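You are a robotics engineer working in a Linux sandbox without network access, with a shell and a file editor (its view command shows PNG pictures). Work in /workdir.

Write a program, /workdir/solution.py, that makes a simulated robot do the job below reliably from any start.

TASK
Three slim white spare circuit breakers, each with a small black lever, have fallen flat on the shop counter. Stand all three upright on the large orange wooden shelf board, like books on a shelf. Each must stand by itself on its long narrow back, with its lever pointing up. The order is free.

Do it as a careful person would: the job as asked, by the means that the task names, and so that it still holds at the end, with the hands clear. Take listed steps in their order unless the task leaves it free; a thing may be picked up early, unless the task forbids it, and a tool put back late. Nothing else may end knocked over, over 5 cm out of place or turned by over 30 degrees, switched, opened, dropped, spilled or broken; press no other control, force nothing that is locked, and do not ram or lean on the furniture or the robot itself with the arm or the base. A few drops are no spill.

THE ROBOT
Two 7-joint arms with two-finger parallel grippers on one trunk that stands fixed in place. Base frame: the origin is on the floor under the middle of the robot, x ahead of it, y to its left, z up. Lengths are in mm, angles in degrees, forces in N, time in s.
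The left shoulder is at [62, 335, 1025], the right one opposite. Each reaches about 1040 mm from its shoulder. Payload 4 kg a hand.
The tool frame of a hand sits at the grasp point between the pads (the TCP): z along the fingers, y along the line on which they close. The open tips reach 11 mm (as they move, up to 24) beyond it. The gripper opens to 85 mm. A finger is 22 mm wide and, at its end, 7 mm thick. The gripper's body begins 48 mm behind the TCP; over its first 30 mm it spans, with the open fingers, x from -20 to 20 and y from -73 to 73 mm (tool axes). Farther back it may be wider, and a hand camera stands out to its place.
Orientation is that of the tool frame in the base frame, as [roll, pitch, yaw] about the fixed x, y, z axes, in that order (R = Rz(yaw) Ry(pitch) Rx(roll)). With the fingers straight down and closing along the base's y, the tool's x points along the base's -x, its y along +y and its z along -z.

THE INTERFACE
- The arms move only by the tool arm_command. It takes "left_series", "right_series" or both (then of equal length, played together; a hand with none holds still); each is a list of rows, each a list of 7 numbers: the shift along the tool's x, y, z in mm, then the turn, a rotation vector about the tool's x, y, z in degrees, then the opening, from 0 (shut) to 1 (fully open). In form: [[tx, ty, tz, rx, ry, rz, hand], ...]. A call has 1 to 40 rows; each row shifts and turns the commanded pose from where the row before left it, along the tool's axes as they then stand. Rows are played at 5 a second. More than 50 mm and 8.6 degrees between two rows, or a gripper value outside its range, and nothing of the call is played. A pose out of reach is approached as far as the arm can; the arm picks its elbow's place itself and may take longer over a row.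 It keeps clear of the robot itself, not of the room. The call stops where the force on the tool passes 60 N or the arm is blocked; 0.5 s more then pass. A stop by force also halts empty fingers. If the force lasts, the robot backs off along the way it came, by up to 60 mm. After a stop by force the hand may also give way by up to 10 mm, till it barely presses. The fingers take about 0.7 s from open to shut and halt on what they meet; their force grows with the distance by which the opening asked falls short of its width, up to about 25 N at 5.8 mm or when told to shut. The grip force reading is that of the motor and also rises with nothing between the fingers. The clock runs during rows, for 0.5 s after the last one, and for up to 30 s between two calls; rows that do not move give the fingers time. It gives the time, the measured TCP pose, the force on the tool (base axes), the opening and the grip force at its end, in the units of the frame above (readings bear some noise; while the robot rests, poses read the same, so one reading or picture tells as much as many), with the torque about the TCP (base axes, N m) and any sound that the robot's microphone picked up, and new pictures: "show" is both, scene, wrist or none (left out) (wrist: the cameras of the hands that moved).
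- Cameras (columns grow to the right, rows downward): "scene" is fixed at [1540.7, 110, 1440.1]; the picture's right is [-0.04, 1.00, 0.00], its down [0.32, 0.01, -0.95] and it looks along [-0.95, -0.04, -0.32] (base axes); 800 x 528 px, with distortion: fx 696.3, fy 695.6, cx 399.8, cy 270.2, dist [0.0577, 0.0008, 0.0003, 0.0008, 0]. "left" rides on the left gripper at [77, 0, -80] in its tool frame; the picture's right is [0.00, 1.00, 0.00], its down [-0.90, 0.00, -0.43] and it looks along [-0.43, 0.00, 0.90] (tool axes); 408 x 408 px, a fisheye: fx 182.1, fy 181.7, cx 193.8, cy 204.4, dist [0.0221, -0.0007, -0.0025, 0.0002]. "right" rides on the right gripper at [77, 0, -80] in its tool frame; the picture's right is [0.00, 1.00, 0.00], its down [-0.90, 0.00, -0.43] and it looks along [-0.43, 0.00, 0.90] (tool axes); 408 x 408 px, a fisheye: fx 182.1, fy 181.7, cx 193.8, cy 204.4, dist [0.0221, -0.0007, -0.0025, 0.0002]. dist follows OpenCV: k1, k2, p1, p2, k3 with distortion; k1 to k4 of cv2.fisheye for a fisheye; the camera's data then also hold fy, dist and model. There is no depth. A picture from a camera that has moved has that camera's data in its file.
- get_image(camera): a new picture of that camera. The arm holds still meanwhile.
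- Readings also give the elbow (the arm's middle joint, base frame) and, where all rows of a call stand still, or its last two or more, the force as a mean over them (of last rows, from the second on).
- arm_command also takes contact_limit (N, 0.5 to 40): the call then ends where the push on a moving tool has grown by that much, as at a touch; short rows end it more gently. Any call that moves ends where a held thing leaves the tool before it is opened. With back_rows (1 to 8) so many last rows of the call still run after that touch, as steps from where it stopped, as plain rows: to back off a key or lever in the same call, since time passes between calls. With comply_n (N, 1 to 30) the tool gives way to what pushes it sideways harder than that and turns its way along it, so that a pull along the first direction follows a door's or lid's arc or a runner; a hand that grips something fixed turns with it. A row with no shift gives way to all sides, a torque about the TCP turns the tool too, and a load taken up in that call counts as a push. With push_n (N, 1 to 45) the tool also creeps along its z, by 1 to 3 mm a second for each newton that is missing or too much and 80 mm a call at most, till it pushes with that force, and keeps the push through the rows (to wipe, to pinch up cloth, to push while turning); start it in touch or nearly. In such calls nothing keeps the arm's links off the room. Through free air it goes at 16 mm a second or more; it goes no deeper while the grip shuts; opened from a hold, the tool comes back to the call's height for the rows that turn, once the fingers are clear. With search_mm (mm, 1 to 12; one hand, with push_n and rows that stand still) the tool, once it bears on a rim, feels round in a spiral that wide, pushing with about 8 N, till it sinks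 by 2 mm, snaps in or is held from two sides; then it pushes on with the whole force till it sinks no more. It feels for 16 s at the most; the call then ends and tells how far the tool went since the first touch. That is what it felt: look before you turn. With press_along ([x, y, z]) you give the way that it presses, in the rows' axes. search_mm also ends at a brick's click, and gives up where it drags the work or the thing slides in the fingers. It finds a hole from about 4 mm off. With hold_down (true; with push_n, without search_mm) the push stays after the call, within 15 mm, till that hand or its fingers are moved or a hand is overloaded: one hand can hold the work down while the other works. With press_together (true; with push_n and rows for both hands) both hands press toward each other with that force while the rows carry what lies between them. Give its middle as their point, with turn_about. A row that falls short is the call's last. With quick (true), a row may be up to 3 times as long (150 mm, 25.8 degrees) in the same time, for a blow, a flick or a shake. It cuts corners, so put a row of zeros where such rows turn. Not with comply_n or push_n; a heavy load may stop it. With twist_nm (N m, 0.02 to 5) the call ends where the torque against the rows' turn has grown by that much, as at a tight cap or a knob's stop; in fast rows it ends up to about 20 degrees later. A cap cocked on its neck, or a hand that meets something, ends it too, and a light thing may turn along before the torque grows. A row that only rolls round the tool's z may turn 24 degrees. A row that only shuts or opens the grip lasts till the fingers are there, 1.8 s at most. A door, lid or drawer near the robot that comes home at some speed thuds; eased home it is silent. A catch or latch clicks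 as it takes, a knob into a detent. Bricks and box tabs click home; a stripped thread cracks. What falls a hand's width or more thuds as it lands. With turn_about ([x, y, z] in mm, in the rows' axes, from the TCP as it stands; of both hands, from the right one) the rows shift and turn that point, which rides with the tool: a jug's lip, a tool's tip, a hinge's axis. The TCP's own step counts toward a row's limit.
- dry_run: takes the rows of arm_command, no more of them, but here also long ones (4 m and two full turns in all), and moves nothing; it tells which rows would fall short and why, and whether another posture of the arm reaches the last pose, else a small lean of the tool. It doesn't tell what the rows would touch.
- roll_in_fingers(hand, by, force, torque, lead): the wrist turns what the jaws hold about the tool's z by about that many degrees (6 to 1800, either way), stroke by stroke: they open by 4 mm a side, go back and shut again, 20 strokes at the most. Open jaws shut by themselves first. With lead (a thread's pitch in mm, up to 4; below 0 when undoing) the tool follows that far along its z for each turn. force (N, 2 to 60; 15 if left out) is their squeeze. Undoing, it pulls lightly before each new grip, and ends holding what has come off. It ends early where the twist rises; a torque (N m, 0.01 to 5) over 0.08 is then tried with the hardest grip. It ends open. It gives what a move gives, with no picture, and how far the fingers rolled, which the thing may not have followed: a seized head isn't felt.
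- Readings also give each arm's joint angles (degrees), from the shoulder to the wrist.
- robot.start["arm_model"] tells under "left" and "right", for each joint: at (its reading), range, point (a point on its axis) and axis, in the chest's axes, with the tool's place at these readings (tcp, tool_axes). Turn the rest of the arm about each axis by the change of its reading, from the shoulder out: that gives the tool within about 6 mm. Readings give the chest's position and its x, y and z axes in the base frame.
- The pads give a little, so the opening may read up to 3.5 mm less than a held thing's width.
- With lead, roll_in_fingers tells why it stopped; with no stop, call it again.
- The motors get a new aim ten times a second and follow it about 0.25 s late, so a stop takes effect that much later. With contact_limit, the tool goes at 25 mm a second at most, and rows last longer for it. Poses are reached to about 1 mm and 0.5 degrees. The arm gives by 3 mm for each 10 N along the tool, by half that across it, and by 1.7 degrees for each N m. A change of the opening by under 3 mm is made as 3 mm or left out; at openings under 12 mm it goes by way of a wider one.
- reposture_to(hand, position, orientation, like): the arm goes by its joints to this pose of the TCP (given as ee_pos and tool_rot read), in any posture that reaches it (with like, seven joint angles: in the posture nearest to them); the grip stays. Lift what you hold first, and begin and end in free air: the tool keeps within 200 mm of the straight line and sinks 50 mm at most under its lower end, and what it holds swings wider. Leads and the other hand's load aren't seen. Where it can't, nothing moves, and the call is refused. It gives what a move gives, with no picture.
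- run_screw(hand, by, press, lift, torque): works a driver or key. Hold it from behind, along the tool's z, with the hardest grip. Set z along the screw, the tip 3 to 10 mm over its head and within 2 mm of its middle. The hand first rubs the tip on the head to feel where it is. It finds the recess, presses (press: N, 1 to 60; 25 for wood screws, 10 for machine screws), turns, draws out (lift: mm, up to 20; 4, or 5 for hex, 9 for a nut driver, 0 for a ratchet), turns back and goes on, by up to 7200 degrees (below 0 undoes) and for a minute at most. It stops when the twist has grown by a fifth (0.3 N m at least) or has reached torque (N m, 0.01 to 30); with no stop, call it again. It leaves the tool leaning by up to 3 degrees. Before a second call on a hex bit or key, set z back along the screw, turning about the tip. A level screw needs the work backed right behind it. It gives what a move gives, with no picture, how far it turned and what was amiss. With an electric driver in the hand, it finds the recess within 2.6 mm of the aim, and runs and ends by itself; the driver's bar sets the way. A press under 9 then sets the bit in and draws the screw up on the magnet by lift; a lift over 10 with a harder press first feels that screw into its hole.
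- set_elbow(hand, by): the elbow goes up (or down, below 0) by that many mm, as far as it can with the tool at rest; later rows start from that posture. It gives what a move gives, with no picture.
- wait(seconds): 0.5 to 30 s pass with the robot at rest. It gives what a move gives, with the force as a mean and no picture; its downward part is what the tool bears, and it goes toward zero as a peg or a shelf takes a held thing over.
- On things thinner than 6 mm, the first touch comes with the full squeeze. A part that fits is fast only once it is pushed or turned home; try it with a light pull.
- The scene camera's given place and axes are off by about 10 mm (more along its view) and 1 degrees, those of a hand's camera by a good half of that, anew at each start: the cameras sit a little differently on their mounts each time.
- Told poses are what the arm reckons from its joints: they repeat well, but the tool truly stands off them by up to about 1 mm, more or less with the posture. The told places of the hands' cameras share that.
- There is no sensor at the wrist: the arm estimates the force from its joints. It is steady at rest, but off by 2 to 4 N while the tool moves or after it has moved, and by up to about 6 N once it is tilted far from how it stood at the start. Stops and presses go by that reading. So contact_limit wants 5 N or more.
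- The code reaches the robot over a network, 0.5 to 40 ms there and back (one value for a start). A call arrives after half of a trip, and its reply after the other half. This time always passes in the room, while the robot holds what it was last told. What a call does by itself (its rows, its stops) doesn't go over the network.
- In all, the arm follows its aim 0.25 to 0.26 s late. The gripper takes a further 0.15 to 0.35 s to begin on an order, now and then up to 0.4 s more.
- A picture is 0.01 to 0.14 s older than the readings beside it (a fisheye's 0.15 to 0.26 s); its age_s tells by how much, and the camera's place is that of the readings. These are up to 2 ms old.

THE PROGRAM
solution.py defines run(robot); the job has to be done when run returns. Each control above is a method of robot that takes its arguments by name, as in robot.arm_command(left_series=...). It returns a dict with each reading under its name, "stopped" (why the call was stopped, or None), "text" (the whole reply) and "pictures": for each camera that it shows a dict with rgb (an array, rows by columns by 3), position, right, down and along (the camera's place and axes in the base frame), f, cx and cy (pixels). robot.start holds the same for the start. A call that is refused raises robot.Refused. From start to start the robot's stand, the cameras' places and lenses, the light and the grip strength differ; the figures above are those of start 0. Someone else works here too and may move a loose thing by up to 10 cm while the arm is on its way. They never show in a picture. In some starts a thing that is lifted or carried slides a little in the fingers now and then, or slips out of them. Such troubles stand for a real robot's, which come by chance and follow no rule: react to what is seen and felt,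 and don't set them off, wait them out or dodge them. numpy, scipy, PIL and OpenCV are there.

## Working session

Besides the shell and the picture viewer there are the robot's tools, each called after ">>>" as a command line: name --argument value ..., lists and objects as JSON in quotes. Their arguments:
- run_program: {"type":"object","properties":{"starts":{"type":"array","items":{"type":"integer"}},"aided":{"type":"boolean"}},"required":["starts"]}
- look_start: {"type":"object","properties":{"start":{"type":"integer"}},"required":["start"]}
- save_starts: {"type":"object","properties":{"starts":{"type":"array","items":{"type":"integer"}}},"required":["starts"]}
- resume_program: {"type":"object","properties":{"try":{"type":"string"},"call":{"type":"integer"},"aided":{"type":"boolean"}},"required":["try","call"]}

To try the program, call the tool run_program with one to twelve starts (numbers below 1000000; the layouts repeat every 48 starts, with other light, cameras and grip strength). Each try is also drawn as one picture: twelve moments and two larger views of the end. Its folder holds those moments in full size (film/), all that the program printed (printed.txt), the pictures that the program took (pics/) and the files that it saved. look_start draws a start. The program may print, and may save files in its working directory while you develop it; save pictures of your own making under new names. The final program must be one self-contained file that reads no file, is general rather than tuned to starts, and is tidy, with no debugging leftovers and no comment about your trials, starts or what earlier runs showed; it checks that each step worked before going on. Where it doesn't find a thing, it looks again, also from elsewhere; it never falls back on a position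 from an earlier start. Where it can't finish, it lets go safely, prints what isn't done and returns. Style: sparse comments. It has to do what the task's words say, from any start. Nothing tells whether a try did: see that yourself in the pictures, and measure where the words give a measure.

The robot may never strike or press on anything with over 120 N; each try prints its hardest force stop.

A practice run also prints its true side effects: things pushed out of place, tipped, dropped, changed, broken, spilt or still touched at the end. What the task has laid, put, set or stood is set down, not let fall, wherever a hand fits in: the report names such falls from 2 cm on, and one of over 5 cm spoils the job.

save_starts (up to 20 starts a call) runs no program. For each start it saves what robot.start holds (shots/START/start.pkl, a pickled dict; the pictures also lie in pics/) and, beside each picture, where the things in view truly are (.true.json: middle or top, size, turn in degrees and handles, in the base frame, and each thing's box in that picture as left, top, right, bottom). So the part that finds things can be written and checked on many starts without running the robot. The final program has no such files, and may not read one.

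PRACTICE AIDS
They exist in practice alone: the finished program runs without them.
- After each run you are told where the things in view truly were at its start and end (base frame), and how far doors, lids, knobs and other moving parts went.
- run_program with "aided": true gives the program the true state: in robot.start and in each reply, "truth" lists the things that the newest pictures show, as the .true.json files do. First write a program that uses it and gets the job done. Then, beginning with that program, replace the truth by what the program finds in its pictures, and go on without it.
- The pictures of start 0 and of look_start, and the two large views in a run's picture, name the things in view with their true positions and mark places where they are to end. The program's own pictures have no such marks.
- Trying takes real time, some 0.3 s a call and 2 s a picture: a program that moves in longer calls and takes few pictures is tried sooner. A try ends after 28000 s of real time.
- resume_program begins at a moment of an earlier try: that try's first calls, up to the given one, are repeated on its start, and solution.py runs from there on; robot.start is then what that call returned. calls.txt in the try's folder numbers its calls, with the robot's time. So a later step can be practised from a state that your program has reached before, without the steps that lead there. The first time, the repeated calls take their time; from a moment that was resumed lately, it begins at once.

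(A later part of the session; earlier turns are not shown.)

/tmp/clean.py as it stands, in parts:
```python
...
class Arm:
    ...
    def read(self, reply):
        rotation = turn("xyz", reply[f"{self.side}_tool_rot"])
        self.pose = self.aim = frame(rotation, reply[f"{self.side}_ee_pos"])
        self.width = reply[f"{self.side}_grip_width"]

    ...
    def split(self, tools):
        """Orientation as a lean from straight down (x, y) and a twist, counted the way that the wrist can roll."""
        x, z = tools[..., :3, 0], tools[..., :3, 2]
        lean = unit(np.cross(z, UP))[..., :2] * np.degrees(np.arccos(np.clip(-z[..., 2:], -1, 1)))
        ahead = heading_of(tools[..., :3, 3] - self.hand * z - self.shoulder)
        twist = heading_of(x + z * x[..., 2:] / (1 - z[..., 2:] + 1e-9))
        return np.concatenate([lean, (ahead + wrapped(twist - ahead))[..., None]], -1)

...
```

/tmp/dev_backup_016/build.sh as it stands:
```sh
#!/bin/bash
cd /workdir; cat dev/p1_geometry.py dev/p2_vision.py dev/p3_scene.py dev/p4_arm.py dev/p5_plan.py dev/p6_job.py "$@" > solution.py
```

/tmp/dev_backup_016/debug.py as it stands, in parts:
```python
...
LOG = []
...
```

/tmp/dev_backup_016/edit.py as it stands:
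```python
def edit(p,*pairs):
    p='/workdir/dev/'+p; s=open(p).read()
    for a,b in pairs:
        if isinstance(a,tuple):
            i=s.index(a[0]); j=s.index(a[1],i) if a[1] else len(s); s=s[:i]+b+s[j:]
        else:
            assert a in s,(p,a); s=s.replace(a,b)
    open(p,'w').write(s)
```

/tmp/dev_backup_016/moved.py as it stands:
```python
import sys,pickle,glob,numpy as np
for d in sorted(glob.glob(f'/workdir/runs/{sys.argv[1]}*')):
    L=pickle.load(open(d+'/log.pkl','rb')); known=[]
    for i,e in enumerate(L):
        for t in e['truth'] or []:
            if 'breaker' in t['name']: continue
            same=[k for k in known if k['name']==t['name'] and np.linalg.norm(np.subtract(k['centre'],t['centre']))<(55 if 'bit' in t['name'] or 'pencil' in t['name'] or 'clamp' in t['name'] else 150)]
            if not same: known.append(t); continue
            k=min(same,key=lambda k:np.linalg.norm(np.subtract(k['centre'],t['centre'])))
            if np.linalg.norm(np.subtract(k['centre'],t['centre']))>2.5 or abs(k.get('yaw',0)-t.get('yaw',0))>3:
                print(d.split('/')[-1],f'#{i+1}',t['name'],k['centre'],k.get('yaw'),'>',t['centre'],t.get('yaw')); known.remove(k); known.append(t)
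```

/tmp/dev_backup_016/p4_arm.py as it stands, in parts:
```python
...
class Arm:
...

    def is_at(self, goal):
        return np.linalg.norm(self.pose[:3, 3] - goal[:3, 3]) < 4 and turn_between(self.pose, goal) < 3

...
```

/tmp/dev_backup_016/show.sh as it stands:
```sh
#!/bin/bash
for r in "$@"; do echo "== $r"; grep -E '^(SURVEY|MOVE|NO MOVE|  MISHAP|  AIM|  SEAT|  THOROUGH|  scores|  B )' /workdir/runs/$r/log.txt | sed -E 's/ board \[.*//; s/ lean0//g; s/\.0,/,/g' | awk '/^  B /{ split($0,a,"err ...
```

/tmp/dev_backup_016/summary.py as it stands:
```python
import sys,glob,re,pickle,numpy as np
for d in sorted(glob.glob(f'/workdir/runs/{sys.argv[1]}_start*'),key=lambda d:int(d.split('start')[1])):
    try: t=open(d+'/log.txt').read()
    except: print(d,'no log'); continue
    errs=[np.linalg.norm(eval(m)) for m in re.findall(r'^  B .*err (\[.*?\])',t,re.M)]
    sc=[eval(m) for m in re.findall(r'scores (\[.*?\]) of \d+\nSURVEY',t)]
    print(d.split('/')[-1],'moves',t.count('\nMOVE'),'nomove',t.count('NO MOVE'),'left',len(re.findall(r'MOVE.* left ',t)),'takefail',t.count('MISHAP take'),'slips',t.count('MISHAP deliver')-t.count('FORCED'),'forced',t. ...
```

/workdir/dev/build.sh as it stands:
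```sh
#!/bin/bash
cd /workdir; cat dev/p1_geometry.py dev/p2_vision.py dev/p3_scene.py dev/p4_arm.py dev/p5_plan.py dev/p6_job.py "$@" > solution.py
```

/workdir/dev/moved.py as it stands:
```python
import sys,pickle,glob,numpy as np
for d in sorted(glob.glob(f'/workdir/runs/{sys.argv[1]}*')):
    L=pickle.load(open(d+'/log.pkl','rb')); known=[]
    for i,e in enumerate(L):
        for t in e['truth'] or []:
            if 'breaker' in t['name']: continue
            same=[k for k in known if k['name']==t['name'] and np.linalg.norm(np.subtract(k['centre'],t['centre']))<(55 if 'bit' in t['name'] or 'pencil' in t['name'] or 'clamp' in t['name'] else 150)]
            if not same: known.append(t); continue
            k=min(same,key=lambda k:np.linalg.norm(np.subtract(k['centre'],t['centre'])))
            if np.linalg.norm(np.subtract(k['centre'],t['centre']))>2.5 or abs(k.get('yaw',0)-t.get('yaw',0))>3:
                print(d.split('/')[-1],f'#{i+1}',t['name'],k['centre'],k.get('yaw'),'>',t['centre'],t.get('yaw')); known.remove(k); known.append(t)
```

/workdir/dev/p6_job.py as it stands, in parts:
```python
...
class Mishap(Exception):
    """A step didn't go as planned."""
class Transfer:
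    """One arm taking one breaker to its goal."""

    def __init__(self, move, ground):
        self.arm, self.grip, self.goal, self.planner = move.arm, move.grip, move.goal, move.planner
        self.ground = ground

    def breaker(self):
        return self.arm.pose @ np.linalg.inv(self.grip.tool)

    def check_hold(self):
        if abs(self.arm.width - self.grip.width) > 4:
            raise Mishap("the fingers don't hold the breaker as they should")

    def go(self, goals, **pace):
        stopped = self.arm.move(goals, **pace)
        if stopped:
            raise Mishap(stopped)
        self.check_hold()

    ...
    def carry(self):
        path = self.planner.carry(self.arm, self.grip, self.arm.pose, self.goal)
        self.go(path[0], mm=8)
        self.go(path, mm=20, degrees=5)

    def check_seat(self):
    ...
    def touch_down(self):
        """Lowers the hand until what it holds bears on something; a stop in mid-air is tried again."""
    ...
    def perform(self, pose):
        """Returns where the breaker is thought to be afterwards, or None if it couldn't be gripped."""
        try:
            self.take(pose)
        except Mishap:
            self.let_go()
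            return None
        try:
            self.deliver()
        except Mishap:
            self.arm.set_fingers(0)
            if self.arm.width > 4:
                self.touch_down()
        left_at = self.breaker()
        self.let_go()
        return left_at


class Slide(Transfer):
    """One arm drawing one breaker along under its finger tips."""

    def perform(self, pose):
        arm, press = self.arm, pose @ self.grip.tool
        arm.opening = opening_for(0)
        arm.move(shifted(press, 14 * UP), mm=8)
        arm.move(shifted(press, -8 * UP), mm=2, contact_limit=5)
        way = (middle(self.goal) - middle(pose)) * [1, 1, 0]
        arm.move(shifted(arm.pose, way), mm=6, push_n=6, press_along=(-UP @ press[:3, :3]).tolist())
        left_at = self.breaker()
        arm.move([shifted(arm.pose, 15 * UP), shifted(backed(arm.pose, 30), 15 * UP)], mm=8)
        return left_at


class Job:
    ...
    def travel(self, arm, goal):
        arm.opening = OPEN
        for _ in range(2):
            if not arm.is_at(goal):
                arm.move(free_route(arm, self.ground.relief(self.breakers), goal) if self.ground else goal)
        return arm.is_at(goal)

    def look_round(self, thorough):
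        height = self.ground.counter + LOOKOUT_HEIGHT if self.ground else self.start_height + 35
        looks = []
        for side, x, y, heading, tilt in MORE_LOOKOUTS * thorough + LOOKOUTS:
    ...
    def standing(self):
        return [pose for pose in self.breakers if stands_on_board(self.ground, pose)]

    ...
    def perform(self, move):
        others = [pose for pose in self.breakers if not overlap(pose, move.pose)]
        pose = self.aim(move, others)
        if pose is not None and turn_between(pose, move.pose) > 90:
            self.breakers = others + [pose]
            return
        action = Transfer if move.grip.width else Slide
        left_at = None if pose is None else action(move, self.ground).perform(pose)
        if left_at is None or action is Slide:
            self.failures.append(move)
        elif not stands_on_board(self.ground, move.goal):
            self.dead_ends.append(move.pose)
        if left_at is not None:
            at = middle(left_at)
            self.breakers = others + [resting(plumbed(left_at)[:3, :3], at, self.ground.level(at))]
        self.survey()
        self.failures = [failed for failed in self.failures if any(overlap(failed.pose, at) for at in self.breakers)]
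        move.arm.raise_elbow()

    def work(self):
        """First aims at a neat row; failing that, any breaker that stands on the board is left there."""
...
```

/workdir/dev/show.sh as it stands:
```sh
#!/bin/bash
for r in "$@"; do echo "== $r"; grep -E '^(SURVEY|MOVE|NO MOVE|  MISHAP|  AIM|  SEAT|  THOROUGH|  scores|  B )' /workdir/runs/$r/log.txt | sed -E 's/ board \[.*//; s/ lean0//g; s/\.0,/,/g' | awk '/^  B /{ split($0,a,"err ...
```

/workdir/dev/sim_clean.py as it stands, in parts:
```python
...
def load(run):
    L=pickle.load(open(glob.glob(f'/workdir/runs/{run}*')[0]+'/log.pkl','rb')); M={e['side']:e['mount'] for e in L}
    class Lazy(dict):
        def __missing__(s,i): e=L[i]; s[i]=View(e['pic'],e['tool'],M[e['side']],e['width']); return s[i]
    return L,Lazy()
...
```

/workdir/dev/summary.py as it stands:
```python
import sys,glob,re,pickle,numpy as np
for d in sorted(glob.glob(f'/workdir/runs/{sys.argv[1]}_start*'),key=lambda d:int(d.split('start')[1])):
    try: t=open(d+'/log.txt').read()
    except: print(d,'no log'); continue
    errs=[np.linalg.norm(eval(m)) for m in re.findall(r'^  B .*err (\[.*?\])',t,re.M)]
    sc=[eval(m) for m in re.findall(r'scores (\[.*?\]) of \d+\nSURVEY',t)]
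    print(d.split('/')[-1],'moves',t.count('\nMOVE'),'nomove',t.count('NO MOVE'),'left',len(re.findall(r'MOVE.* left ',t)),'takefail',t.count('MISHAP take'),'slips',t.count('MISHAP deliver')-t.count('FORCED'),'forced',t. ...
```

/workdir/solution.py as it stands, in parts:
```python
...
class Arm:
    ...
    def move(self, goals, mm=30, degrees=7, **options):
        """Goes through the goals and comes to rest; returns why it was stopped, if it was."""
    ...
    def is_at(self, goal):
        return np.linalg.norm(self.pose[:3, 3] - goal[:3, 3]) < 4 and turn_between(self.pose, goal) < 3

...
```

```bash
cd /workdir && python dev/summary.py 018; grep -H "^MOVE.*\(end[+-]\|up-\|lean[1-9]\| w0 \| w18 \| w80 \)" runs/018_start*/log.txt | sed 's/runs.018_//; s/.log.txt//' | cut -c1-210; python - <<'EOF'
import glob,re
n=0;tot=0
for f in sorted(glob.glob('runs/01[78]_start*/log.txt')):
    L=open(f).read().split('\n')
    for i,l in enumerate(L):
        m=re.match(r'\s+\d+ [rl] \[.*?\] t\d+ e([\d.]+)/([\d.]+) w\S+ q(\[.*?\]) F\[.*?\] ?(.*)',l)
        if m:
            tot+=1
            if (float(m[1])>8 or float(m[2])>4) and not m[4].strip():
                n+=1; print(f.split('/')[1], l[:110].strip(), '<<', L[i-1][:12].strip())
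print(n,tot)
EOF
python dev/moved.py 018; dev/show.sh 018_start43 | tail -12
```

```text
018_start34 moves 9 nomove 0 left 3 takefail 0 slips 0 forced 3 aimfail 0 thorough 0 lean 0 bad 0 minscore 0.67 | All three breakers stand on the board.
018_start43 moves 8 nomove 0 left 0 takefail 0 slips 0 forced 2 aimfail 1 thorough 0 lean 0 bad 0 minscore 0.67 | All three breakers stand on the board.
018_start44 moves 9 nomove 0 left 2 takefail 0 slips 0 forced 3 aimfail 0 thorough 0 lean 0 bad 0 minscore 0.67 | All three breakers stand on the board.
018_start46 moves 15 nomove 0 left 7 takefail 1 slips 2 forced 3 aimfail 0 thorough 0 lean 0 bad 0 minscore 0.6 | All three breakers stand on the board.
018_start47 moves 12 nomove 0 left 0 takefail 0 slips 1 forced 3 aimfail 0 thorough 0 lean 0 bad 0 minscore 0.72 | All three breakers stand on the board.
018_start48 moves 12 nomove 0 left 3 takefail 0 slips 1 forced 3 aimfail 0 thorough 0 lean 0 bad 0 minscore 0.67 | All three breakers stand on the board.
018_start49 moves 9 nomove 0 left 0 takefail 1 slips 0 forced 3 aimfail 0 thorough 0 lean 0 bad 1 minscore 0.67 | All three breakers stand on the board.
018_start50 moves 9 nomove 0 left 2 takefail 0 slips 0 forced 3 aimfail 0 thorough 0 lean 0 bad 0 minscore 0.67 | All three breakers stand on the board.
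start34:MOVE 0s done0 c0.7 left w18 q0.7 tilt 45>45 cam 0.7>0.7 | up+ [731.9, 144.4, 1122.8] h-131 lean0 b1092.8 > up+ [704.8, 255.6, 1122.8] h-130 lean0 b1092.8
start34:MOVE 0s done0 c0.7 left w18 q0.7 tilt 30>30 cam 0.5>0.5 | up+ [716.1, 184.4, 1122.8] h-130 lean0 b1092.8 > up+ [704.5, 255.2, 1122.8] h-130 lean0 b1092.8
start34:MOVE 0s done0 c0.7 left w18 q0.7 tilt 30>30 cam 0.5>0.5 | up+ [705.5, 207.9, 1122.8] h-130 lean0 b1092.8 > up+ [705.5, 255.6, 1122.8] h-130 lean0 b1092.8
start44:MOVE 0s done0 c0.7 left w18 q0.7 tilt 30>30 cam 0.5>0.5 | up+ [695.3, 229.5, 1122.1] h-130 lean0 b1092.1 > up+ [706.5, 256.2, 1122.1] h-130 lean0 b1092.1
start46:MOVE 0s done0 c0.7 left w18 q0.7 tilt 45>45 cam 0.7>0.7 | up+ [739.2, 155.4, 1122.1] h-127 lean0 b1092.1 > up+ [705.8, 256.6, 1122.1] h-130 lean0 b1092.1
start46:MOVE 0s done0 c0.7 left w18 q0.7 tilt 30>30 cam 0.5>0.5 | up+ [711.9, 213.4, 1122.1] h-129 lean0 b1092.1 > up+ [706.6, 256.1, 1122.1] h-130 lean0 b1092.1
start46:MOVE 0s done0 c0.7 left w18 q0.7 tilt 30>30 cam 0.5>0.5 | up+ [708.5, 221.8, 1122.1] h-129 lean0 b1092.1 > up+ [706.6, 256.1, 1122.1] h-130 lean0 b1092.1
start46:MOVE 0s done2 c7.9 left w0 q2.2 tilt 45>45 cam 0.7>0.7 | flat+ [829.9, 93.2, 1068.9] h21 lean0 b1059.9 > flat+ [829.9, 23.2, 1068.9] h21 lean0 b1059.9
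start47:MOVE 6s done0 c7.3 right w0 q2.2 tilt 45>45 cam 0.7>0.7 | flat- [767.6, -14.9, 1069.5] h-20 lean0 b1060.5 > flat- [795.8, 13.3, 1069.5] h-20 lean0 b1060.5
start48:MOVE 3s done1 c7.8 right w0 q2.2 tilt 45>45 cam 0.7>0.7 | flat- [760.3, -83.0, 1072.2] h124 lean0 b1063.2 > flat- [760.3, -153.0, 1072.2] h124 lean0 b1063.2
start48:MOVE 3s done1 c7.9 left w0 q2.2 tilt 45>45 cam 0.7>0.7 | flat- [756.3, -80.8, 1072.2] h129 lean0 b1063.2 > flat- [756.3, -150.8, 1072.2] h129 lean0 b1063.2
017_start42 254 r [666, 154, 1182] t45 e34.3/1.8 w44.5 q[15, 64, -114, 45, -82, -81, 165] F[3.2, 1.4, -2.8] << 243 r [7
018_start46 450 l [852, 102, 1124] t46 e417.1/112.5 w43.9 q[29, 63, 36, 2, -2, 83, -44] F[0.1, -2.0, -0.7] << 448 l [8
018_start48 382 l [732, -134, 1129] t46 e10.4/0.0 w20.1 q[49, 44, 34, 48, -28, 48, 8] F[0.4, -0.4, 0.6] << 380 l [7
3 2099
  AIM #32 flat+ [739.4, -144, 1068.7] h-104 b1059.7 err [-0, 1.2, -0.3] true t90 y-88.0
  MISHAP deliver FORCED DROP at [ 685.  133. 1159.]
  scores [0.79, 0.76] of 3
  scores [0.79, 0.76, 0.71] of 64
SURVEY #35 10s counter 1062.2
MOVE 0s done2 c1.0 right w44 q1.0 tilt 60>60 cam 0.9>0.9 | up+ [696.9, 146.6, 1122.0] h-130 b1092.0 > up+ [664.5, 206.8, 1122.0] h-130 b1092.0
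  AIM #36 up+ [697, 146.6, 1121.8] h-129 b1091.8 err [-0, 0.6, -0.2] true t0 y50.0
  MISHAP deliver FORCED DROP at [ 662.  154. 1152.]
  scores [0.77, 0.76] of 3
  scores [0.77, 0.76, 0.67] of 59
  scores [0.77, 0.76, 0.67] of 112
SURVEY #39 44s counter 1062.2
```

View /workdir/runs/018_start43/film.png

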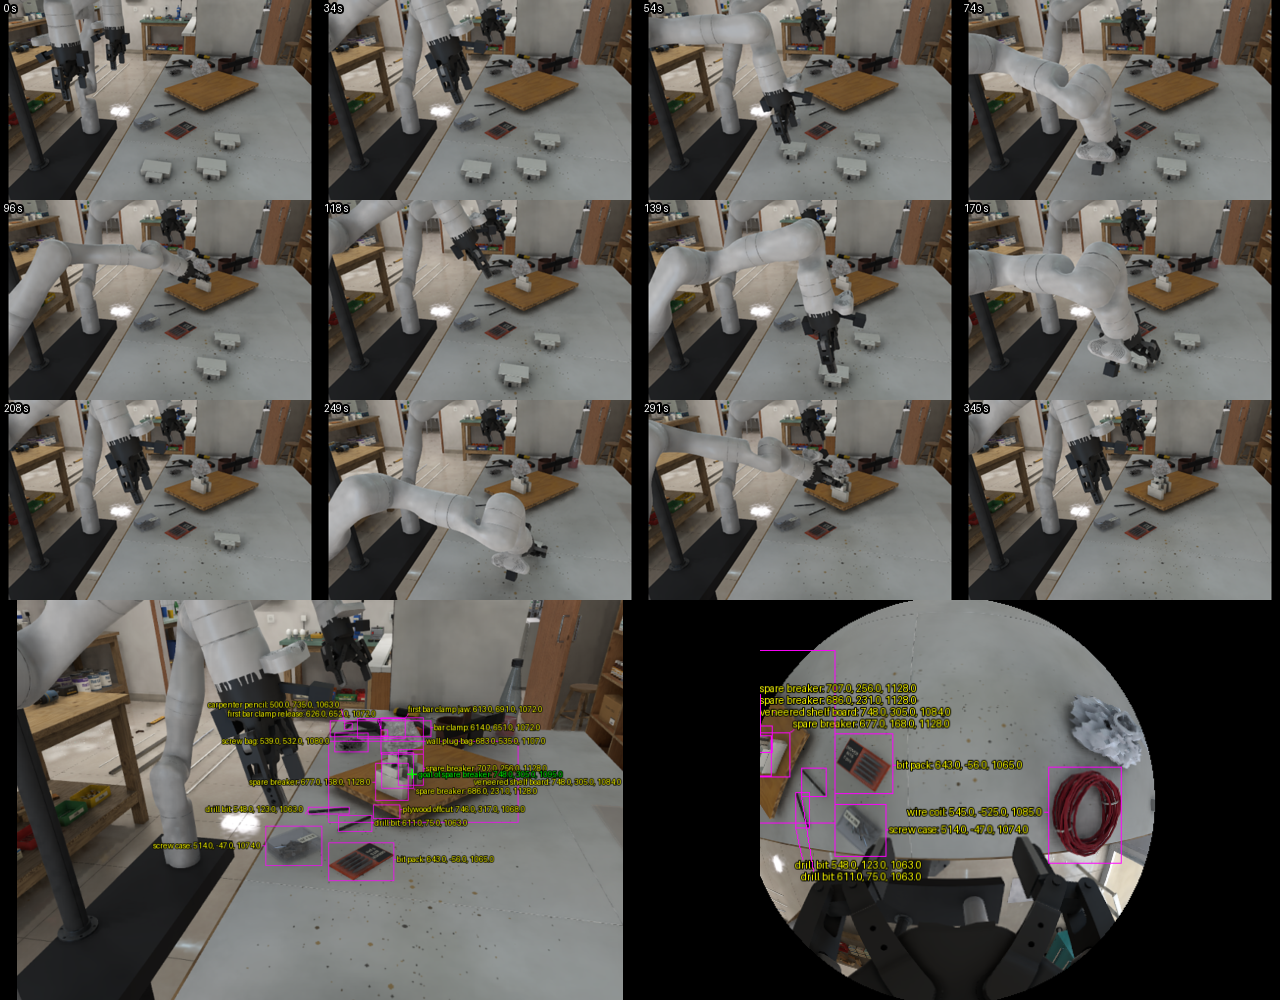

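```bash
cd /workdir && cat > /tmp/e.py <<'EOF'
exec(open('/workdir/dev/edit.py').read())
edit('p6_job.py',
('''    """One arm taking one breaker to its goal."""

''','''    """One arm taking one breaker to its goal."""

    # Whether the grip is to blame, should the breaker still be at the same spot afterwards.
    to_blame = False

'''),
('''        path = self.planner.carry(self.arm, self.grip, self.arm.pose, self.goal)
        self.go(path[0], mm=8)
        self.go(path, mm=20, degrees=5)
''','''        for _ in range(2):
            path = self.planner.carry(self.arm, self.grip, self.arm.pose, self.goal)
            self.go(path[0], mm=8)
            self.go(path, mm=20, degrees=5)
            if self.arm.is_at(path[-1]):
                return
        raise Mishap("the arm falls short of the goal")
'''),
('''            if self.arm.width > 4:
                self.touch_down()
''','''            if self.arm.width > 4:
                self.to_blame = True
                self.touch_down()
'''),
('''under its finger tips."""

    def perform''','''under its finger tips."""

    to_blame = True

    def perform'''),
('''        action = Transfer if move.grip.width else Slide
        left_at = None if pose is None else action(move, self.ground).perform(pose)
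        if left_at is None or action is Slide:
''','''        action = (Transfer if move.grip.width else Slide)(move, self.ground)
        left_at = None if pose is None else action.perform(pose)
        if left_at is None or action.to_blame:
'''))
EOF
python /tmp/e.py
python - <<'EOF'
import glob,re,numpy as np
# end error of the carry: the move logged just before the first SEAT
E=[]
for f in glob.glob('/workdir/runs/01[3-8]_start*/log.txt'):
    L=open(f).read().split('\n'); first=False
    for i,l in enumerate(L):
        if l.startswith('MOVE'): first=True
        if l.startswith('  SEAT') and first:
            first=False; m=re.search(r' e([\d.]+)/([\d.]+)',L[i-1]); E.append((float(m[1]),float(m[2])))
E=np.array(E); print(len(E),np.sort(E[:,0])[-6:],np.sort(E[:,1])[-6:])
EOF
cat > dev/resume.py <<'EOF'


# Practice harness: a resumed try lacks the start's data, so it is taken from the saved start.
class _Proxy:
    def __init__(self, robot, start): self._r, self.start = robot, start
    def __getattr__(self, k): return getattr(self._r, k)
def run(robot):
    try:
        job = Job(_Proxy(robot, pickle.load(open('/workdir/shots/%s/start.pkl' % open('/workdir/dev/which').read().strip(), 'rb'))))
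        reply = robot.wait(seconds=0.5)
        for arm in job.arms.values(): arm.read(reply)
        job.work()
        print('standing', len(job.standing()))
    finally:
        pickle.dump(LOG, open('log.pkl', 'wb'))
EOF
echo 43 > dev/which; dev/build.sh dev/debug.py dev/resume.py; python -c "exec(open('solution.py').read())"; for s in 43 46 34; do tail -2 runs/017_start$s/calls.txt | cut -c1-150; done
```

```text
130 [ 2.7  2.7  3.2  3.2  3.3 34.3] [0.5 0.5 0.5 0.6 0.6 1.8]
121 350.4 s arm_command
122 350.4 s get_image
219 719.2 s arm_command
220 719.3 s get_image
243 664.9 s arm_command
244 664.9 s get_image
```

```bash
cd /workdir && cat > /tmp/e.py <<'EOF'
exec(open('/workdir/dev/edit.py').read())
edit('p4_arm.py',('def is_at(self, goal):','def is_at(self, goal, mm=4):'),('goal[:3, 3]) < 4 and','goal[:3, 3]) < mm and'))
edit('p6_job.py',('self.arm.is_at(path[-1])','self.arm.is_at(path[-1], mm=12)'))
EOF
python /tmp/e.py; dev/build.sh dev/debug.py dev/resume.py; python -c "exec(open('solution.py').read())"
```

```text
(no output)
```

>>> resume_program --try "017_start43" --call 122 --aided true

```text
start 43: the program ran to its end; ended at 659 s after 96 calls; force stops 0; side effects: none; picture: runs/019_start43/film.png
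truly, at the start (base frame, mm): spare breaker middle [800.0, -106.0, 1069.0], turned -90.0 degrees; veneered shelf board middle [748.0, 305.0, 1084.0], turned -130.0 degrees; spare breaker middle [750.0, -246.0, 1069.0], turned -90.0 degrees; spare breaker middle [600.0, -286.0, 1069.0], turned -90.0 degrees; drill bit middle [548.0, 123.0, 1063.0], turned -160.0 degrees; screw case middle [514.0, -47.0, 1074.0], turned -130.0 degrees; drill bit middle [611.0, 75.0, 1063.0], turned -130.0 degrees; bit pack middle [643.0, -56.0, 1065.0], turned -125.0 degrees; wire coil middle [545.0, -525.0, 1085.0], turned -70.0 degrees
truly, at the end (base frame, mm): spare breaker middle [686.0, 232.0, 1128.0], turned 50.0 degrees; veneered shelf board middle [748.0, 305.0, 1084.0], turned -130.0 degrees; spare breaker middle [631.0, 213.0, 1128.0], turned 50.0 degrees; spare breaker middle [707.0, 256.0, 1128.0], turned 50.0 degrees; screw bag middle [539.0, 532.0, 1080.0], turned -125.0 degrees; wall plug bag middle [683.0, 535.0, 1107.0], turned -130.0 degrees; screw case middle [514.0, -47.0, 1074.0], turned -130.0 degrees; bit pack middle [643.0, -56.0, 1065.0], turned -125.0 degrees; plywood offcut middle [746.0, 317.0, 1068.0], turned -132.0 degrees; first bar clamp release middle [626.0, 652.0, 1072.0], slid to -0.0 (shut 0.0, open 5.0); first bar clamp jaw middle [613.0, 691.0, 1072.0], slid to 0.0 (shut -44.0, open 130.0); wire coil middle [545.0, -525.0, 1085.0], turned -70.0 degrees; bar clamp middle [614.0, 651.0, 1072.0], turned -152.0 degrees; drill bit middle [548.0, 123.0, 1063.0], turned -160.0 degrees; carpenter pencil middle [500.0, 735.0, 1063.0], turned -102.0 degrees; drill bit middle [611.0, 75.0, 1063.0], turned -130.0 degrees
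truly, parts that move: first bar clamp release slides from 0 (shut) to 5 (open) mm: -0 at the start, -0 to -0 on the way, -0 at the end; first bar clamp jaw slides from -44 (shut) to 130 (open) mm: 0 at the start, 0 to 0 on the way, 0 at the end; first bar clamp trigger turns from 0 (shut) to 20 (open) degrees: -0 at the start, -0 to -0 on the way, -0 at the end
standing 3
```

```bash
cd /workdir && dev/show.sh 019_start43 | grep -v scores; echo 46 > dev/which
```

```text
== 019_start43
SURVEY #3 49s counter 1060.5
  B end+ [782.5, 2.4, 1100.3] h-47 lean42 b1060.5 err [-0.5, 1.1, 0.3] true t132 y42.0
MOVE 7s done2 c14.6 right w65 q0.6 tilt 69>60 cam 0.6>0.9 | end+ [782.5, 2.4, 1100.3] h-47 lean42 b1060.5 > end+ [738, -144, 1100.5] h-30 b1060.5
  AIM #4 end+ [783.5, 1.1, 1100.3] h-49 lean42 b1060.5 err [0.4, -0.3, 0.3] true t132 y42.0
SURVEY #7 2s counter 1060.5
MOVE 6s done2 c14.0 right w65 q0.6 tilt 60>60 cam 0.9>0.9 | end+ [737.2, -143.3, 1100.5] h-30 b1060.5 > end+ [714, -192, 1100.5] h-30 b1060.5
  AIM #8 end+ [738.3, -143.7, 1098.8] h-30 b1058.8 err [0.5, 0.4, -1.2] true t90 y60.0
SURVEY #11 42s counter 1060.5
MOVE 5s done2 c14.1 right w65 q0.7 tilt 45>45 cam 0.7>0.7 | end+ [713.3, -192.4, 1100.5] h-30 b1060.5 > end+ [666, -216, 1100.5] h-15 b1060.5
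  AIM #12 end+ [713.7, -192, 1097.1] h-30 b1057.1 err [-0.1, 1, -2.9] true t90 y60.0
SURVEY #15 41s counter 1060.5
MOVE 6s done2 c14.1 right w18 q0.8 tilt 30>30 cam 0.5>0.5 | end+ [665.9, -216.7, 1100.5] h-16 b1060.5 > end+ [546, -168, 1100.5] h75 b1060.5
  AIM #16 end+ [665.5, -216.8, 1101.5] h-16 b1061.5 err [-0.7, 0.6, 1.5] true t90 y75.0
SURVEY #19 41s counter 1060.5
MOVE 0s done2 c7.0 left w18 q0.7 tilt 60>30 cam -0.9>0.5 | end+ [544.8, -171.1, 1100.5] h74 b1060.5 > up+ [630.5, 213.2, 1120.0] h-130 b1090.0
  AIM #20 end+ [544.6, -171.7, 1099.6] h75 b1059.6 err [-0.9, -1.9, -0.4] true t90 y165.0
  SEAT #21 up+ [619, 199.2, 1141.1] h-130 b1110.9 err [0, 0.2, 2.1] true t0 y50.0
  SEAT #22 up+ [631.5, 212.6, 1124.3] h-130 lean1 b1093.8 err [-0.6, -0.3, 2.3] true t0 y50.0
SURVEY #25 2s counter 1060.5
```

>>> resume_program --try "017_start46" --call 220 --aided true

```text
start 46: the program ran to its end; ended at 1059 s after 102 calls; force stops 0; side effects: none; picture: runs/020_start46/film.png
truly, at the start (base frame, mm): spare breaker middle [800.0, -106.0, 1069.0], turned -90.0 degrees; veneered shelf board middle [748.0, 305.0, 1084.0], turned -130.0 degrees; spare breaker middle [750.0, -246.0, 1069.0], turned -90.0 degrees; spare breaker middle [600.0, -286.0, 1069.0], turned -90.0 degrees; drill bit middle [548.0, 123.0, 1063.0], turned -160.0 degrees; screw case middle [514.0, -47.0, 1074.0], turned -130.0 degrees; drill bit middle [611.0, 75.0, 1063.0], turned -130.0 degrees; bit pack middle [643.0, -56.0, 1065.0], turned -125.0 degrees
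truly, at the end (base frame, mm): spare breaker middle [687.0, 231.0, 1128.0], turned 50.0 degrees; veneered shelf board middle [748.0, 305.0, 1084.0], turned -130.0 degrees; spare breaker middle [633.0, 211.0, 1128.0], turned 50.0 degrees; spare breaker middle [706.0, 256.0, 1128.0], turned 50.0 degrees; screw bag middle [539.0, 532.0, 1080.0], turned -125.0 degrees; wall plug bag middle [683.0, 535.0, 1107.0], turned -130.0 degrees; screw case middle [514.0, -47.0, 1074.0], turned -130.0 degrees; bit pack middle [643.0, -56.0, 1065.0], turned -125.0 degrees; first bar clamp release middle [626.0, 652.0, 1072.0], slid to -0.0 (shut 0.0, open 5.0); first bar clamp jaw middle [613.0, 691.0, 1072.0], slid to 0.0 (shut -44.0, open 130.0); wire coil middle [545.0, -525.0, 1085.0], turned -70.0 degrees; bar clamp middle [614.0, 651.0, 1072.0], turned -152.0 degrees; drill bit middle [548.0, 123.0, 1063.0], turned -160.0 degrees; drill bit middle [611.0, 75.0, 1063.0], turned -130.0 degrees; carpenter pencil middle [500.0, 735.0, 1063.0], turned -102.0 degrees; first bar clamp trigger middle [611.0, 745.0, 1072.0], turned to -0.0 degrees (shut 0.0, open 20.0)
truly, parts that move: first bar clamp release slides from 0 (shut) to 5 (open) mm: -0 at the start, -0 to -0 on the way, -0 at the end; first bar clamp jaw slides from -44 (shut) to 130 (open) mm: 0 at the start, 0 to 0 on the way, 0 at the end; first bar clamp trigger turns from 0 (shut) to 20 (open) degrees: -0 at the start, -0 to -0 on the way, -0 at the end
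standing 3
```

```bash
cd /workdir && dev/show.sh 020_start46 | grep -E "MOVE|MISHAP"; echo 34 > dev/which
```

```text
MOVE 6s done2 c14.7 right w65 q0.6 tilt 69>60 cam 0.7>0.9 | end+ [809.4, 26.6, 1101.0] h-40 lean42 b1061.0 > end+ [714, -168, 1101.0] h-30 b1061.0
MOVE 5s done2 c14.1 right w65 q0.6 tilt 60>60 cam 0.9>0.9 | end+ [715, -164.3, 1101.0] h-30 b1061.0 > end+ [690, -216, 1101.0] h-30 b1061.0
MOVE 5s done2 c14.2 right w65 q0.6 tilt 30>30 cam 0.5>0.5 | end+ [690.3, -216.3, 1101.0] h-30 b1061.0 > end+ [642, -216, 1101.0] h-15 b1061.0
MOVE 6s done2 c9.9 right w65 q1.2 tilt 30>60 cam -0.5>0.9 | end- [689, -216.4, 1101.0] h-30 b1061.0 > flat- [690, -192, 1070.0] h120 b1061.0
MOVE 5s done2 c14.2 right w65 q0.6 tilt 30>30 cam 0.5>0.5 | end+ [689.2, -217.2, 1101.0] h-32 b1061.0 > end+ [642, -216, 1101.0] h-15 b1061.0
MOVE 6s done2 c14.1 right w18 q0.8 tilt 15>15 cam 0.3>0.3 | end+ [642.4, -219.4, 1101.0] h-13 b1061.0 > end+ [546, -168, 1101.0] h75 b1061.0
MOVE 0s done2 c7.3 left w18 q0.7 tilt 45>45 cam -0.7>0.7 | end+ [546.5, -170.4, 1101.0] h74 b1061.0 > up+ [632.1, 212.5, 1122.1] h-130 b1092.1
```

>>> resume_program --try "017_start34" --call 244 --aided true

```text
start 34: the program ran to its end; ended at 775 s after 27 calls; force stops 0; side effects: none; picture: runs/021_start34/film.png
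truly, at the start (base frame, mm): spare breaker middle [800.0, -106.0, 1069.0], turned -90.0 degrees; veneered shelf board middle [748.0, 305.0, 1084.0], turned -130.0 degrees; spare breaker middle [750.0, -246.0, 1069.0], turned -90.0 degrees; spare breaker middle [600.0, -286.0, 1069.0], turned -90.0 degrees; screw case middle [514.0, -47.0, 1074.0], turned -130.0 degrees; drill bit middle [548.0, 123.0, 1063.0], turned -160.0 degrees; drill bit middle [611.0, 75.0, 1063.0], turned -130.0 degrees; bit pack middle [643.0, -56.0, 1065.0], turned -125.0 degrees; wire coil middle [545.0, -525.0, 1085.0], turned -70.0 degrees
truly, at the end (base frame, mm): spare breaker middle [666.0, 202.0, 1128.0], turned 50.0 degrees; veneered shelf board middle [748.0, 305.0, 1084.0], turned -130.0 degrees; spare breaker middle [684.0, 230.0, 1128.0], turned 50.0 degrees; spare breaker middle [705.0, 255.0, 1128.0], turned 50.0 degrees; screw bag middle [539.0, 532.0, 1080.0], turned -125.0 degrees; wall plug bag middle [683.0, 535.0, 1107.0], turned -130.0 degrees; screw case middle [514.0, -47.0, 1074.0], turned -130.0 degrees; bit pack middle [643.0, -56.0, 1065.0], turned -125.0 degrees; plywood offcut middle [746.0, 317.0, 1068.0], turned -132.0 degrees; first bar clamp release middle [626.0, 652.0, 1072.0], slid to -0.0 (shut 0.0, open 5.0); first bar clamp jaw middle [613.0, 691.0, 1072.0], slid to 0.0 (shut -44.0, open 130.0); wire coil middle [545.0, -525.0, 1085.0], turned -70.0 degrees; bar clamp middle [614.0, 651.0, 1072.0], turned -152.0 degrees; drill bit middle [622.0, 66.0, 1063.0], turned -136.0 degrees; drill bit middle [547.0, 126.0, 1063.0], turned -159.0 degrees; first bar clamp trigger middle [611.0, 745.0, 1072.0], turned to -0.0 degrees (shut 0.0, open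 20.0)
truly, parts that move: first bar clamp release slides from 0 (shut) to 5 (open) mm: -0 at the start, -0 to -0 on the way, -0 at the end; first bar clamp jaw slides from -44 (shut) to 130 (open) mm: 0 at the start, 0 to 0 on the way, 0 at the end; first bar clamp trigger turns from 0 (shut) to 20 (open) degrees: -0 at the start, -0 to -0 on the way, -0 at the end
standing 3
```

```bash
cd /workdir && dev/build.sh && wc -l solution.py && awk 'length>120' solution.py; python - <<'EOF'
import ast,re,collections
src=open('solution.py').read(); t=ast.parse(src)
words=collections.Counter(re.findall(r'[A-Za-z_]\w*',src))
defs=set()
for n in ast.walk(t):
    if isinstance(n,(ast.FunctionDef,ast.ClassDef)): defs.add(n.name)
    if isinstance(n,ast.Name) and isinstance(n.ctx,ast.Store): defs.add(n.id)
    if isinstance(n,ast.Attribute) and isinstance(n.ctx,ast.Store): defs.add(n.attr)
    if isinstance(n,ast.alias): defs.add(n.asname or n.name)
print('used once:',[d for d in defs if words[d]<2])
for f in ast.walk(t):
    if isinstance(f,ast.FunctionDef):
        st={n.id for n in ast.walk(f) if isinstance(n,ast.Name) and isinstance(n.ctx,ast.Store)}|{a.arg for a in f.args.args}
        ld={n.id for n in ast.walk(f) if isinstance(n,ast.Name) and isinstance(n.ctx,ast.Load)}
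        if st-ld-{'_','self'}: print('unused local',f.name,st-ld-{'_','self'})
EOF
grep -nE "open\(|pickle|truth|print\(|time\.|trial|debug|start [0-9]" solution.py; grep -nE "^\s*#" solution.py; sed -n '/^# Where the hands look from/,$p' solution.py
```

```text
1343 solution.py
used once: ['run']
unused local largest_patch {'count'}
unused local update {'count'}
1338:        print("Not done: the shelf board wasn't found, so no breaker was moved.")
1340:        print(f"Not done: only {len(job.standing())} of {COUNT} breakers stand on the board"
1343:        print("All three breakers stand on the board.")
18:# Breaker frame: origin in the middle of its back, x along it, y across it, z towards the lever.
200:        # Without red, white stands out against the orange board as well.
491:        # One view gives no height, so a thing is taken to be taller the broader it is.
512:# Scores from which a breaker is accepted, needs no further looks, and needs no search for a better pose.
781:            # The hand may be pressing on something, so its aim can lie beyond where it is.
800:# Where the pads can bear on a breaker: the closing axis, the two faces along it, and how awkward that is.
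1066:# Where the hands look from: side, x, y, heading and tilt.
1081:    # Whether the grip is to blame, should the breaker still be at the same spot afterwards.
# Where the hands look from: side, x, y, heading and tilt.
LOOKOUTS = [("left", 560, 430, -35, 30), ("right", 580, -50, 30, 28), ("right", 560, -230, 0, 18)]
MORE_LOOKOUTS = [("left", 560, 200, -20, 25), ("left", 470, 400, 0, 12), ("right", 680, -150, 15, 45),
                 ("right", 560, -400, -15, 25)]
LOOKOUT_HEIGHT = 220
MOST_MOVES = 45


class Mishap(Exception):
    """A step didn't go as planned."""


class Transfer:
    """One arm taking one breaker to its goal."""

    # Whether the grip is to blame, should the breaker still be at the same spot afterwards.
    to_blame = False

    def __init__(self, move, ground):
        self.arm, self.grip, self.goal, self.planner = move.arm, move.grip, move.goal, move.planner
        self.ground = ground

    def breaker(self):
        return self.arm.pose @ np.linalg.inv(self.grip.tool)

    def check_hold(self):
        if abs(self.arm.width - self.grip.width) > 4:
            raise Mishap("the fingers don't hold the breaker as they should")

    def go(self, goals, **pace):
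        stopped = self.arm.move(goals, **pace)
        if stopped:
            raise Mishap(stopped)
        self.check_hold()

    def take(self, pose):
        arm, pick = self.arm, pose @ self.grip.tool
        arm.opening = opening_for(self.grip.width)
        arm.move(backed(pick, STANDOFF - 5))
        arm.move(pick, mm=6, contact_limit=10)
        if not arm.is_at(pick):
            raise Mishap("the hand didn't reach the breaker")
        arm.set_fingers(0)
        self.check_hold()

    def carry(self):
        for _ in range(2):
            path = self.planner.carry(self.arm, self.grip, self.arm.pose, self.goal)
            self.go(path[0], mm=8)
            self.go(path, mm=20, degrees=5)
            if self.arm.is_at(path[-1], mm=12):
                return
        raise Mishap("the arm falls short of the goal")

    def check_seat(self):
        held = find_in_hand(self.arm.look(), np.linalg.inv(self.grip.tool))
        if held is not None:
            self.grip = self.grip._replace(tool=np.linalg.inv(held))

    def touch_down(self):
        """Lowers the hand until what it holds bears on something; a stop in mid-air is tried again."""
        arm = self.arm
        for _ in range(4):
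            before, pose = arm.pose[2, 3], self.breaker()
            gap = max(bottom(pose) - self.ground.level(middle(pose)), 0)
            stopped = arm.move(shifted(arm.pose, -UP * (gap + 14)), mm=2, contact_limit=6)
            lowered = before - arm.pose[2, 3]
            if arm.width < 4 or lowered < 2 or (stopped and lowered > gap - 6):
                return

    def stand(self):
        """Stands the breaker at the goal, allowing for any shift between the fingers."""
        self.check_seat()
        for _ in range(3):
            above = shifted(self.goal @ self.grip.tool, 10 * UP)
            if not np.isfinite(self.arm.strain(above)) or above[2, 2] > -0.1:
                raise Mishap("the breaker has turned too far between the fingers")
            rise = above[2, 3] - self.arm.pose[2, 3]
            self.go([shifted(self.arm.pose, UP * max(rise, 0)), shifted(above, UP * max(-rise, 0)), above],
                    mm=8, degrees=3)
            self.touch_down()
            self.check_hold()
            self.check_seat()
            if self.breaker()[2, 2] > np.cos(np.radians(5)):
                return

    def deliver(self):
        self.carry()
        if self.goal[2, 2] > 0.9:
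            self.stand()
        else:
            self.touch_down()

    def let_go(self):
        self.arm.set_fingers(opening_for(self.grip.width))
        self.arm.move(backed(self.arm.pose), mm=12)

    def perform(self, pose):
        """Returns where the breaker is thought to be afterwards, or None if it couldn't be gripped."""
        try:
            self.take(pose)
        except Mishap:
            self.let_go()
            return None
        try:
            self.deliver()
        except Mishap:
            self.arm.set_fingers(0)
            if self.arm.width > 4:
                self.to_blame = True
                self.touch_down()
        left_at = self.breaker()
        self.let_go()
        return left_at


class Slide(Transfer):
    """One arm drawing one breaker along under its finger tips."""

    to_blame = True

    def perform(self, pose):
        arm, press = self.arm, pose @ self.grip.tool
        arm.opening = opening_for(0)
        arm.move(shifted(press, 14 * UP), mm=8)
        arm.move(shifted(press, -8 * UP), mm=2, contact_limit=5)
        way = (middle(self.goal) - middle(pose)) * [1, 1, 0]
        arm.move(shifted(arm.pose, way), mm=6, push_n=6, press_along=(-UP @ press[:3, :3]).tolist())
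        left_at = self.breaker()
        arm.move([shifted(arm.pose, 15 * UP), shifted(backed(arm.pose, 30), 15 * UP)], mm=8)
        return left_at


class Job:
    def __init__(self, robot):
        self.robot = robot
        self.arms = {side: Arm(robot, side) for side in ("right", "left")}
        self.start_height = min(arm.pose[2, 3] for arm in self.arms.values())
        self.ground, self.breakers = None, []
        self.failures, self.dead_ends = [], []

    def travel(self, arm, goal):
        arm.opening = OPEN
        for _ in range(2):
            if not arm.is_at(goal):
                arm.move(free_route(arm, self.ground.relief(self.breakers), goal) if self.ground else goal)
        return arm.is_at(goal)

    def look_round(self, thorough):
        height = self.ground.counter + LOOKOUT_HEIGHT if self.ground else self.start_height + 35
        looks = []
        for side, x, y, heading, tilt in MORE_LOOKOUTS * thorough + LOOKOUTS:
            arm = self.arms[side]
            self.travel(arm, frame(pointing(heading, tilt), [x, y, height]))
            looks.append((arm, arm.look()))
        return looks

    def get_bearings(self):
        """Calibrates the cameras and finds the counter, the board and the breakers."""
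        for thorough in (False, True):
            looks = self.look_round(thorough)
            for side, arm in self.arms.items():
                pictures = [view.picture for owner, view in looks if owner is arm]
                arm.mount = calibrate(pictures + [self.robot.start["pictures"][side]], arm.mount)
            views = [View(view.picture, view.tool, arm.mount, OPEN) for arm, view in looks]
            counter = counter_level(views, self.start_height)
            board = find_board(views, board_level(views, counter), self.arms["right"].shoulder)
            if board is None:
                continue
            self.ground = Ground(counter, beyond_edge(views, counter), *board)
            self.breakers, clear = find_breakers(views, self.ground, [])
            lying = [bottom(pose) for pose in self.breakers if self.ground.inset(middle(pose)) < 0]
            self.ground.counter = np.median(lying) if lying else counter
            self.ground.update(views, self.breakers)
            if clear:
                return

    def survey(self):
        ground = self.ground
        for thorough in (False, True):
            views = [view for _, view in self.look_round(thorough)]
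            board = find_board(views, ground.board[2, 3], self.arms["right"].shoulder)
            if board and np.abs(board[1] - ground.half).max() < 8:
                ground.board = board[0]
            found, clear = find_breakers(views, ground, self.breakers)
            if clear:
                break
        self.breakers = found
        ground.update(views, found)

    def standing(self):
        return [pose for pose in self.breakers if stands_on_board(self.ground, pose)]

    def settled(self, pose):
        """The pose moved onto the level that it evidently rests on."""
        gap = bottom(pose) - self.ground.level(middle(pose))
        return shifted(pose, -UP * gap) if gap < 6 else pose

    def feasible(self, move):
        arm, pick = move.arm, move.pose @ move.grip.tool
        way_on = move.planner.carry(arm, move.grip, pick, move.goal) if move.grip.width else []
        way_there = arm.between(arm.pose, backed(pick), 80, 20)
        return arm.can_follow([*way_there, pick, *way_on[::3], move.goal @ move.grip.tool])

    def choose(self, done):
        """The next move: straight to the row if a grip allows it, else to a spot from where one does."""
        planners = [Planner(self.ground, list(self.arms.values()), self.settled(pose), without(self.breakers, pose),
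                            done, self.failures, self.dead_ends) for pose in without(self.breakers, *done)]
        moves = []
        for direct in (True, False):
            for planner in planners:
                urgency = 4 * (self.ground.inset(middle(planner.pose)) > -30)
                moves += [move._replace(cost=move.cost + 4 - urgency) for move in planner.moves(direct)]
            moves.sort(key=lambda move: move.cost)
            for move in moves[:25]:
                if direct and move.cost > 9:
                    break
                if self.feasible(move):
                    return move
        return None

    def aim(self, move, others):
        """Hovers before the breaker and looks at it closely; None if it isn't as the move expects."""
        if not self.travel(move.arm, backed(move.pose @ move.grip.tool)):
            return None
        view, tilt = move.arm.look(), 4 * (lean(move.pose) > 1)
        pose = fit_breaker([view], move.pose, [8, 8, 5, tilt, tilt, 6], others, spans=(7, 5, 3, 2, 1.5))
        if agreement([view], pose, others) < 0.4 or turn_between(pose, move.pose) > 12:
            return None
        return right_way_round([view], pose, doubt=0.7)

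    def perform(self, move):
        others = [pose for pose in self.breakers if not overlap(pose, move.pose)]
        pose = self.aim(move, others)
        if pose is not None and turn_between(pose, move.pose) > 90:
            self.breakers = others + [pose]
            return
        action = (Transfer if move.grip.width else Slide)(move, self.ground)
        left_at = None if pose is None else action.perform(pose)
        if left_at is None or action.to_blame:
            self.failures.append(move)
        elif not stands_on_board(self.ground, move.goal):
            self.dead_ends.append(move.pose)
        if left_at is not None:
            at = middle(left_at)
            self.breakers = others + [resting(plumbed(left_at)[:3, :3], at, self.ground.level(at))]
        self.survey()
        self.failures = [failed for failed in self.failures if any(overlap(failed.pose, at) for at in self.breakers)]
        move.arm.raise_elbow()

    def work(self):
        """First aims at a neat row; failing that, any breaker that stands on the board is left there."""
        self.get_bearings()
        neat = True
        for count in range(MOST_MOVES if self.ground else 0):
            done = row_of(self.ground, self.breakers) if neat else self.standing()
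            if len(done) == COUNT:
                return
            move = self.choose(done)
            if move:
                self.perform(move)
            elif neat:
                self.survey()
            else:
                return
            neat = neat and move is not None and count < MOST_MOVES // 2


def run(robot):
    job = Job(robot)
    job.work()
    if job.ground is None:
        print("Not done: the shelf board wasn't found, so no breaker was moved.")
    elif len(job.standing()) < COUNT:
        print(f"Not done: only {len(job.standing())} of {COUNT} breakers stand on the board"
              f" ({len(job.breakers)} are in sight).")
    else:
        print("All three breakers stand on the board.")
```

```bash
cd /workdir && grep -n "count = ndimage.label" dev/*.py && cat dev/build.sh && wc -l solution.py
```

```text
dev/p3_scene.py:23:    labels, count = ndimage.label(mask)
dev/p3_scene.py:157:        labels, count = ndimage.label(things)
#!/bin/bash
cd /workdir; cat dev/p1_geometry.py dev/p2_vision.py dev/p3_scene.py dev/p4_arm.py dev/p5_plan.py dev/p6_job.py "$@" > solution.py
1343 solution.py
```

```bash
cd /workdir && sed -n 18,32p dev/p3_scene.py && echo ... && sed -n 150,172p dev/p3_scene.py
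```

```text
def distance_from(mask):
    return ndimage.distance_transform_edt(~mask) * CELL if mask.any() else np.full(mask.shape, 999.0)


def largest_patch(mask):
    labels, count = ndimage.label(mask)
    return labels == np.bincount(labels.ravel(), minlength=2)[1:].argmax() + 1


def hull(points):
    outline = cv2.convexHull(np.column_stack(cells(points)[::-1]).astype(np.int32))
    return cv2.fillConvexPoly(np.zeros(GRID.shape[:2], np.uint8), outline, 1) > 0


def edges_at(view, image, level):
...
            distance = np.linalg.norm(points - view.eye, axis=2)
            use = seen & (distance < nearest) & ~(self.seen & (distance > 500))
            self.things[use], nearest[use] = things[use], distance[use]
        self.seen |= nearest < 640
        things = ndimage.binary_fill_holes(self.things & ~self.off & (self.inset(points) < -12))
        for pose in breakers:
            things &= ~hull(apply(pose, CORNERS))
        labels, count = ndimage.label(things)
        things &= (np.bincount(labels.ravel()) > 14)[labels]
        # One view gives no height, so a thing is taken to be taller the broader it is.
        depth = distance_from(~things)
        self.clutter = 8.0 * things
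        for radius, height in ((12, 32), (42, 70), (60, 140)):
            self.clutter[things & (distance_from(depth > radius) < radius + 12)] = height
        votes, vetoes = orange_or_not(views, self.board[2, 3], breakers)
        self.clutter[ndimage.binary_opening(vetoes & ~votes & (self.inset(points) > 8), disc(6))] = 70

    def relief(self, breakers, clutter=True):
        heights = self.level(plane(0), -CELL) + self.clutter * clutter
        for pose in breakers:
            points = apply(pose, FINE_SURFACE)
            np.maximum.at(heights, cells(points), points[:, 2])
        return ndimage.grey_dilation(heights, footprint=disc(CELL))
```

```bash
cd /workdir && sed -i 's/labels, count = ndimage.label/labels, _ = ndimage.label/' dev/p3_scene.py && dev/build.sh && python3 -c "import ast;ast.parse(open('solution.py').read());print('ok')" && (python3 -m pyflakes solution.py 2>/dev/null || true) && grep -n "open(\|pickle\|truth\|savez\|imwrite" solution.py; md5sum solution.py; cp solution.py dev/solution_final_candidate.py; wc -l solution.py
```

```text
ok
fba27c4b6414e2101f282cdc23ed959c  solution.py
1343 solution.py
```

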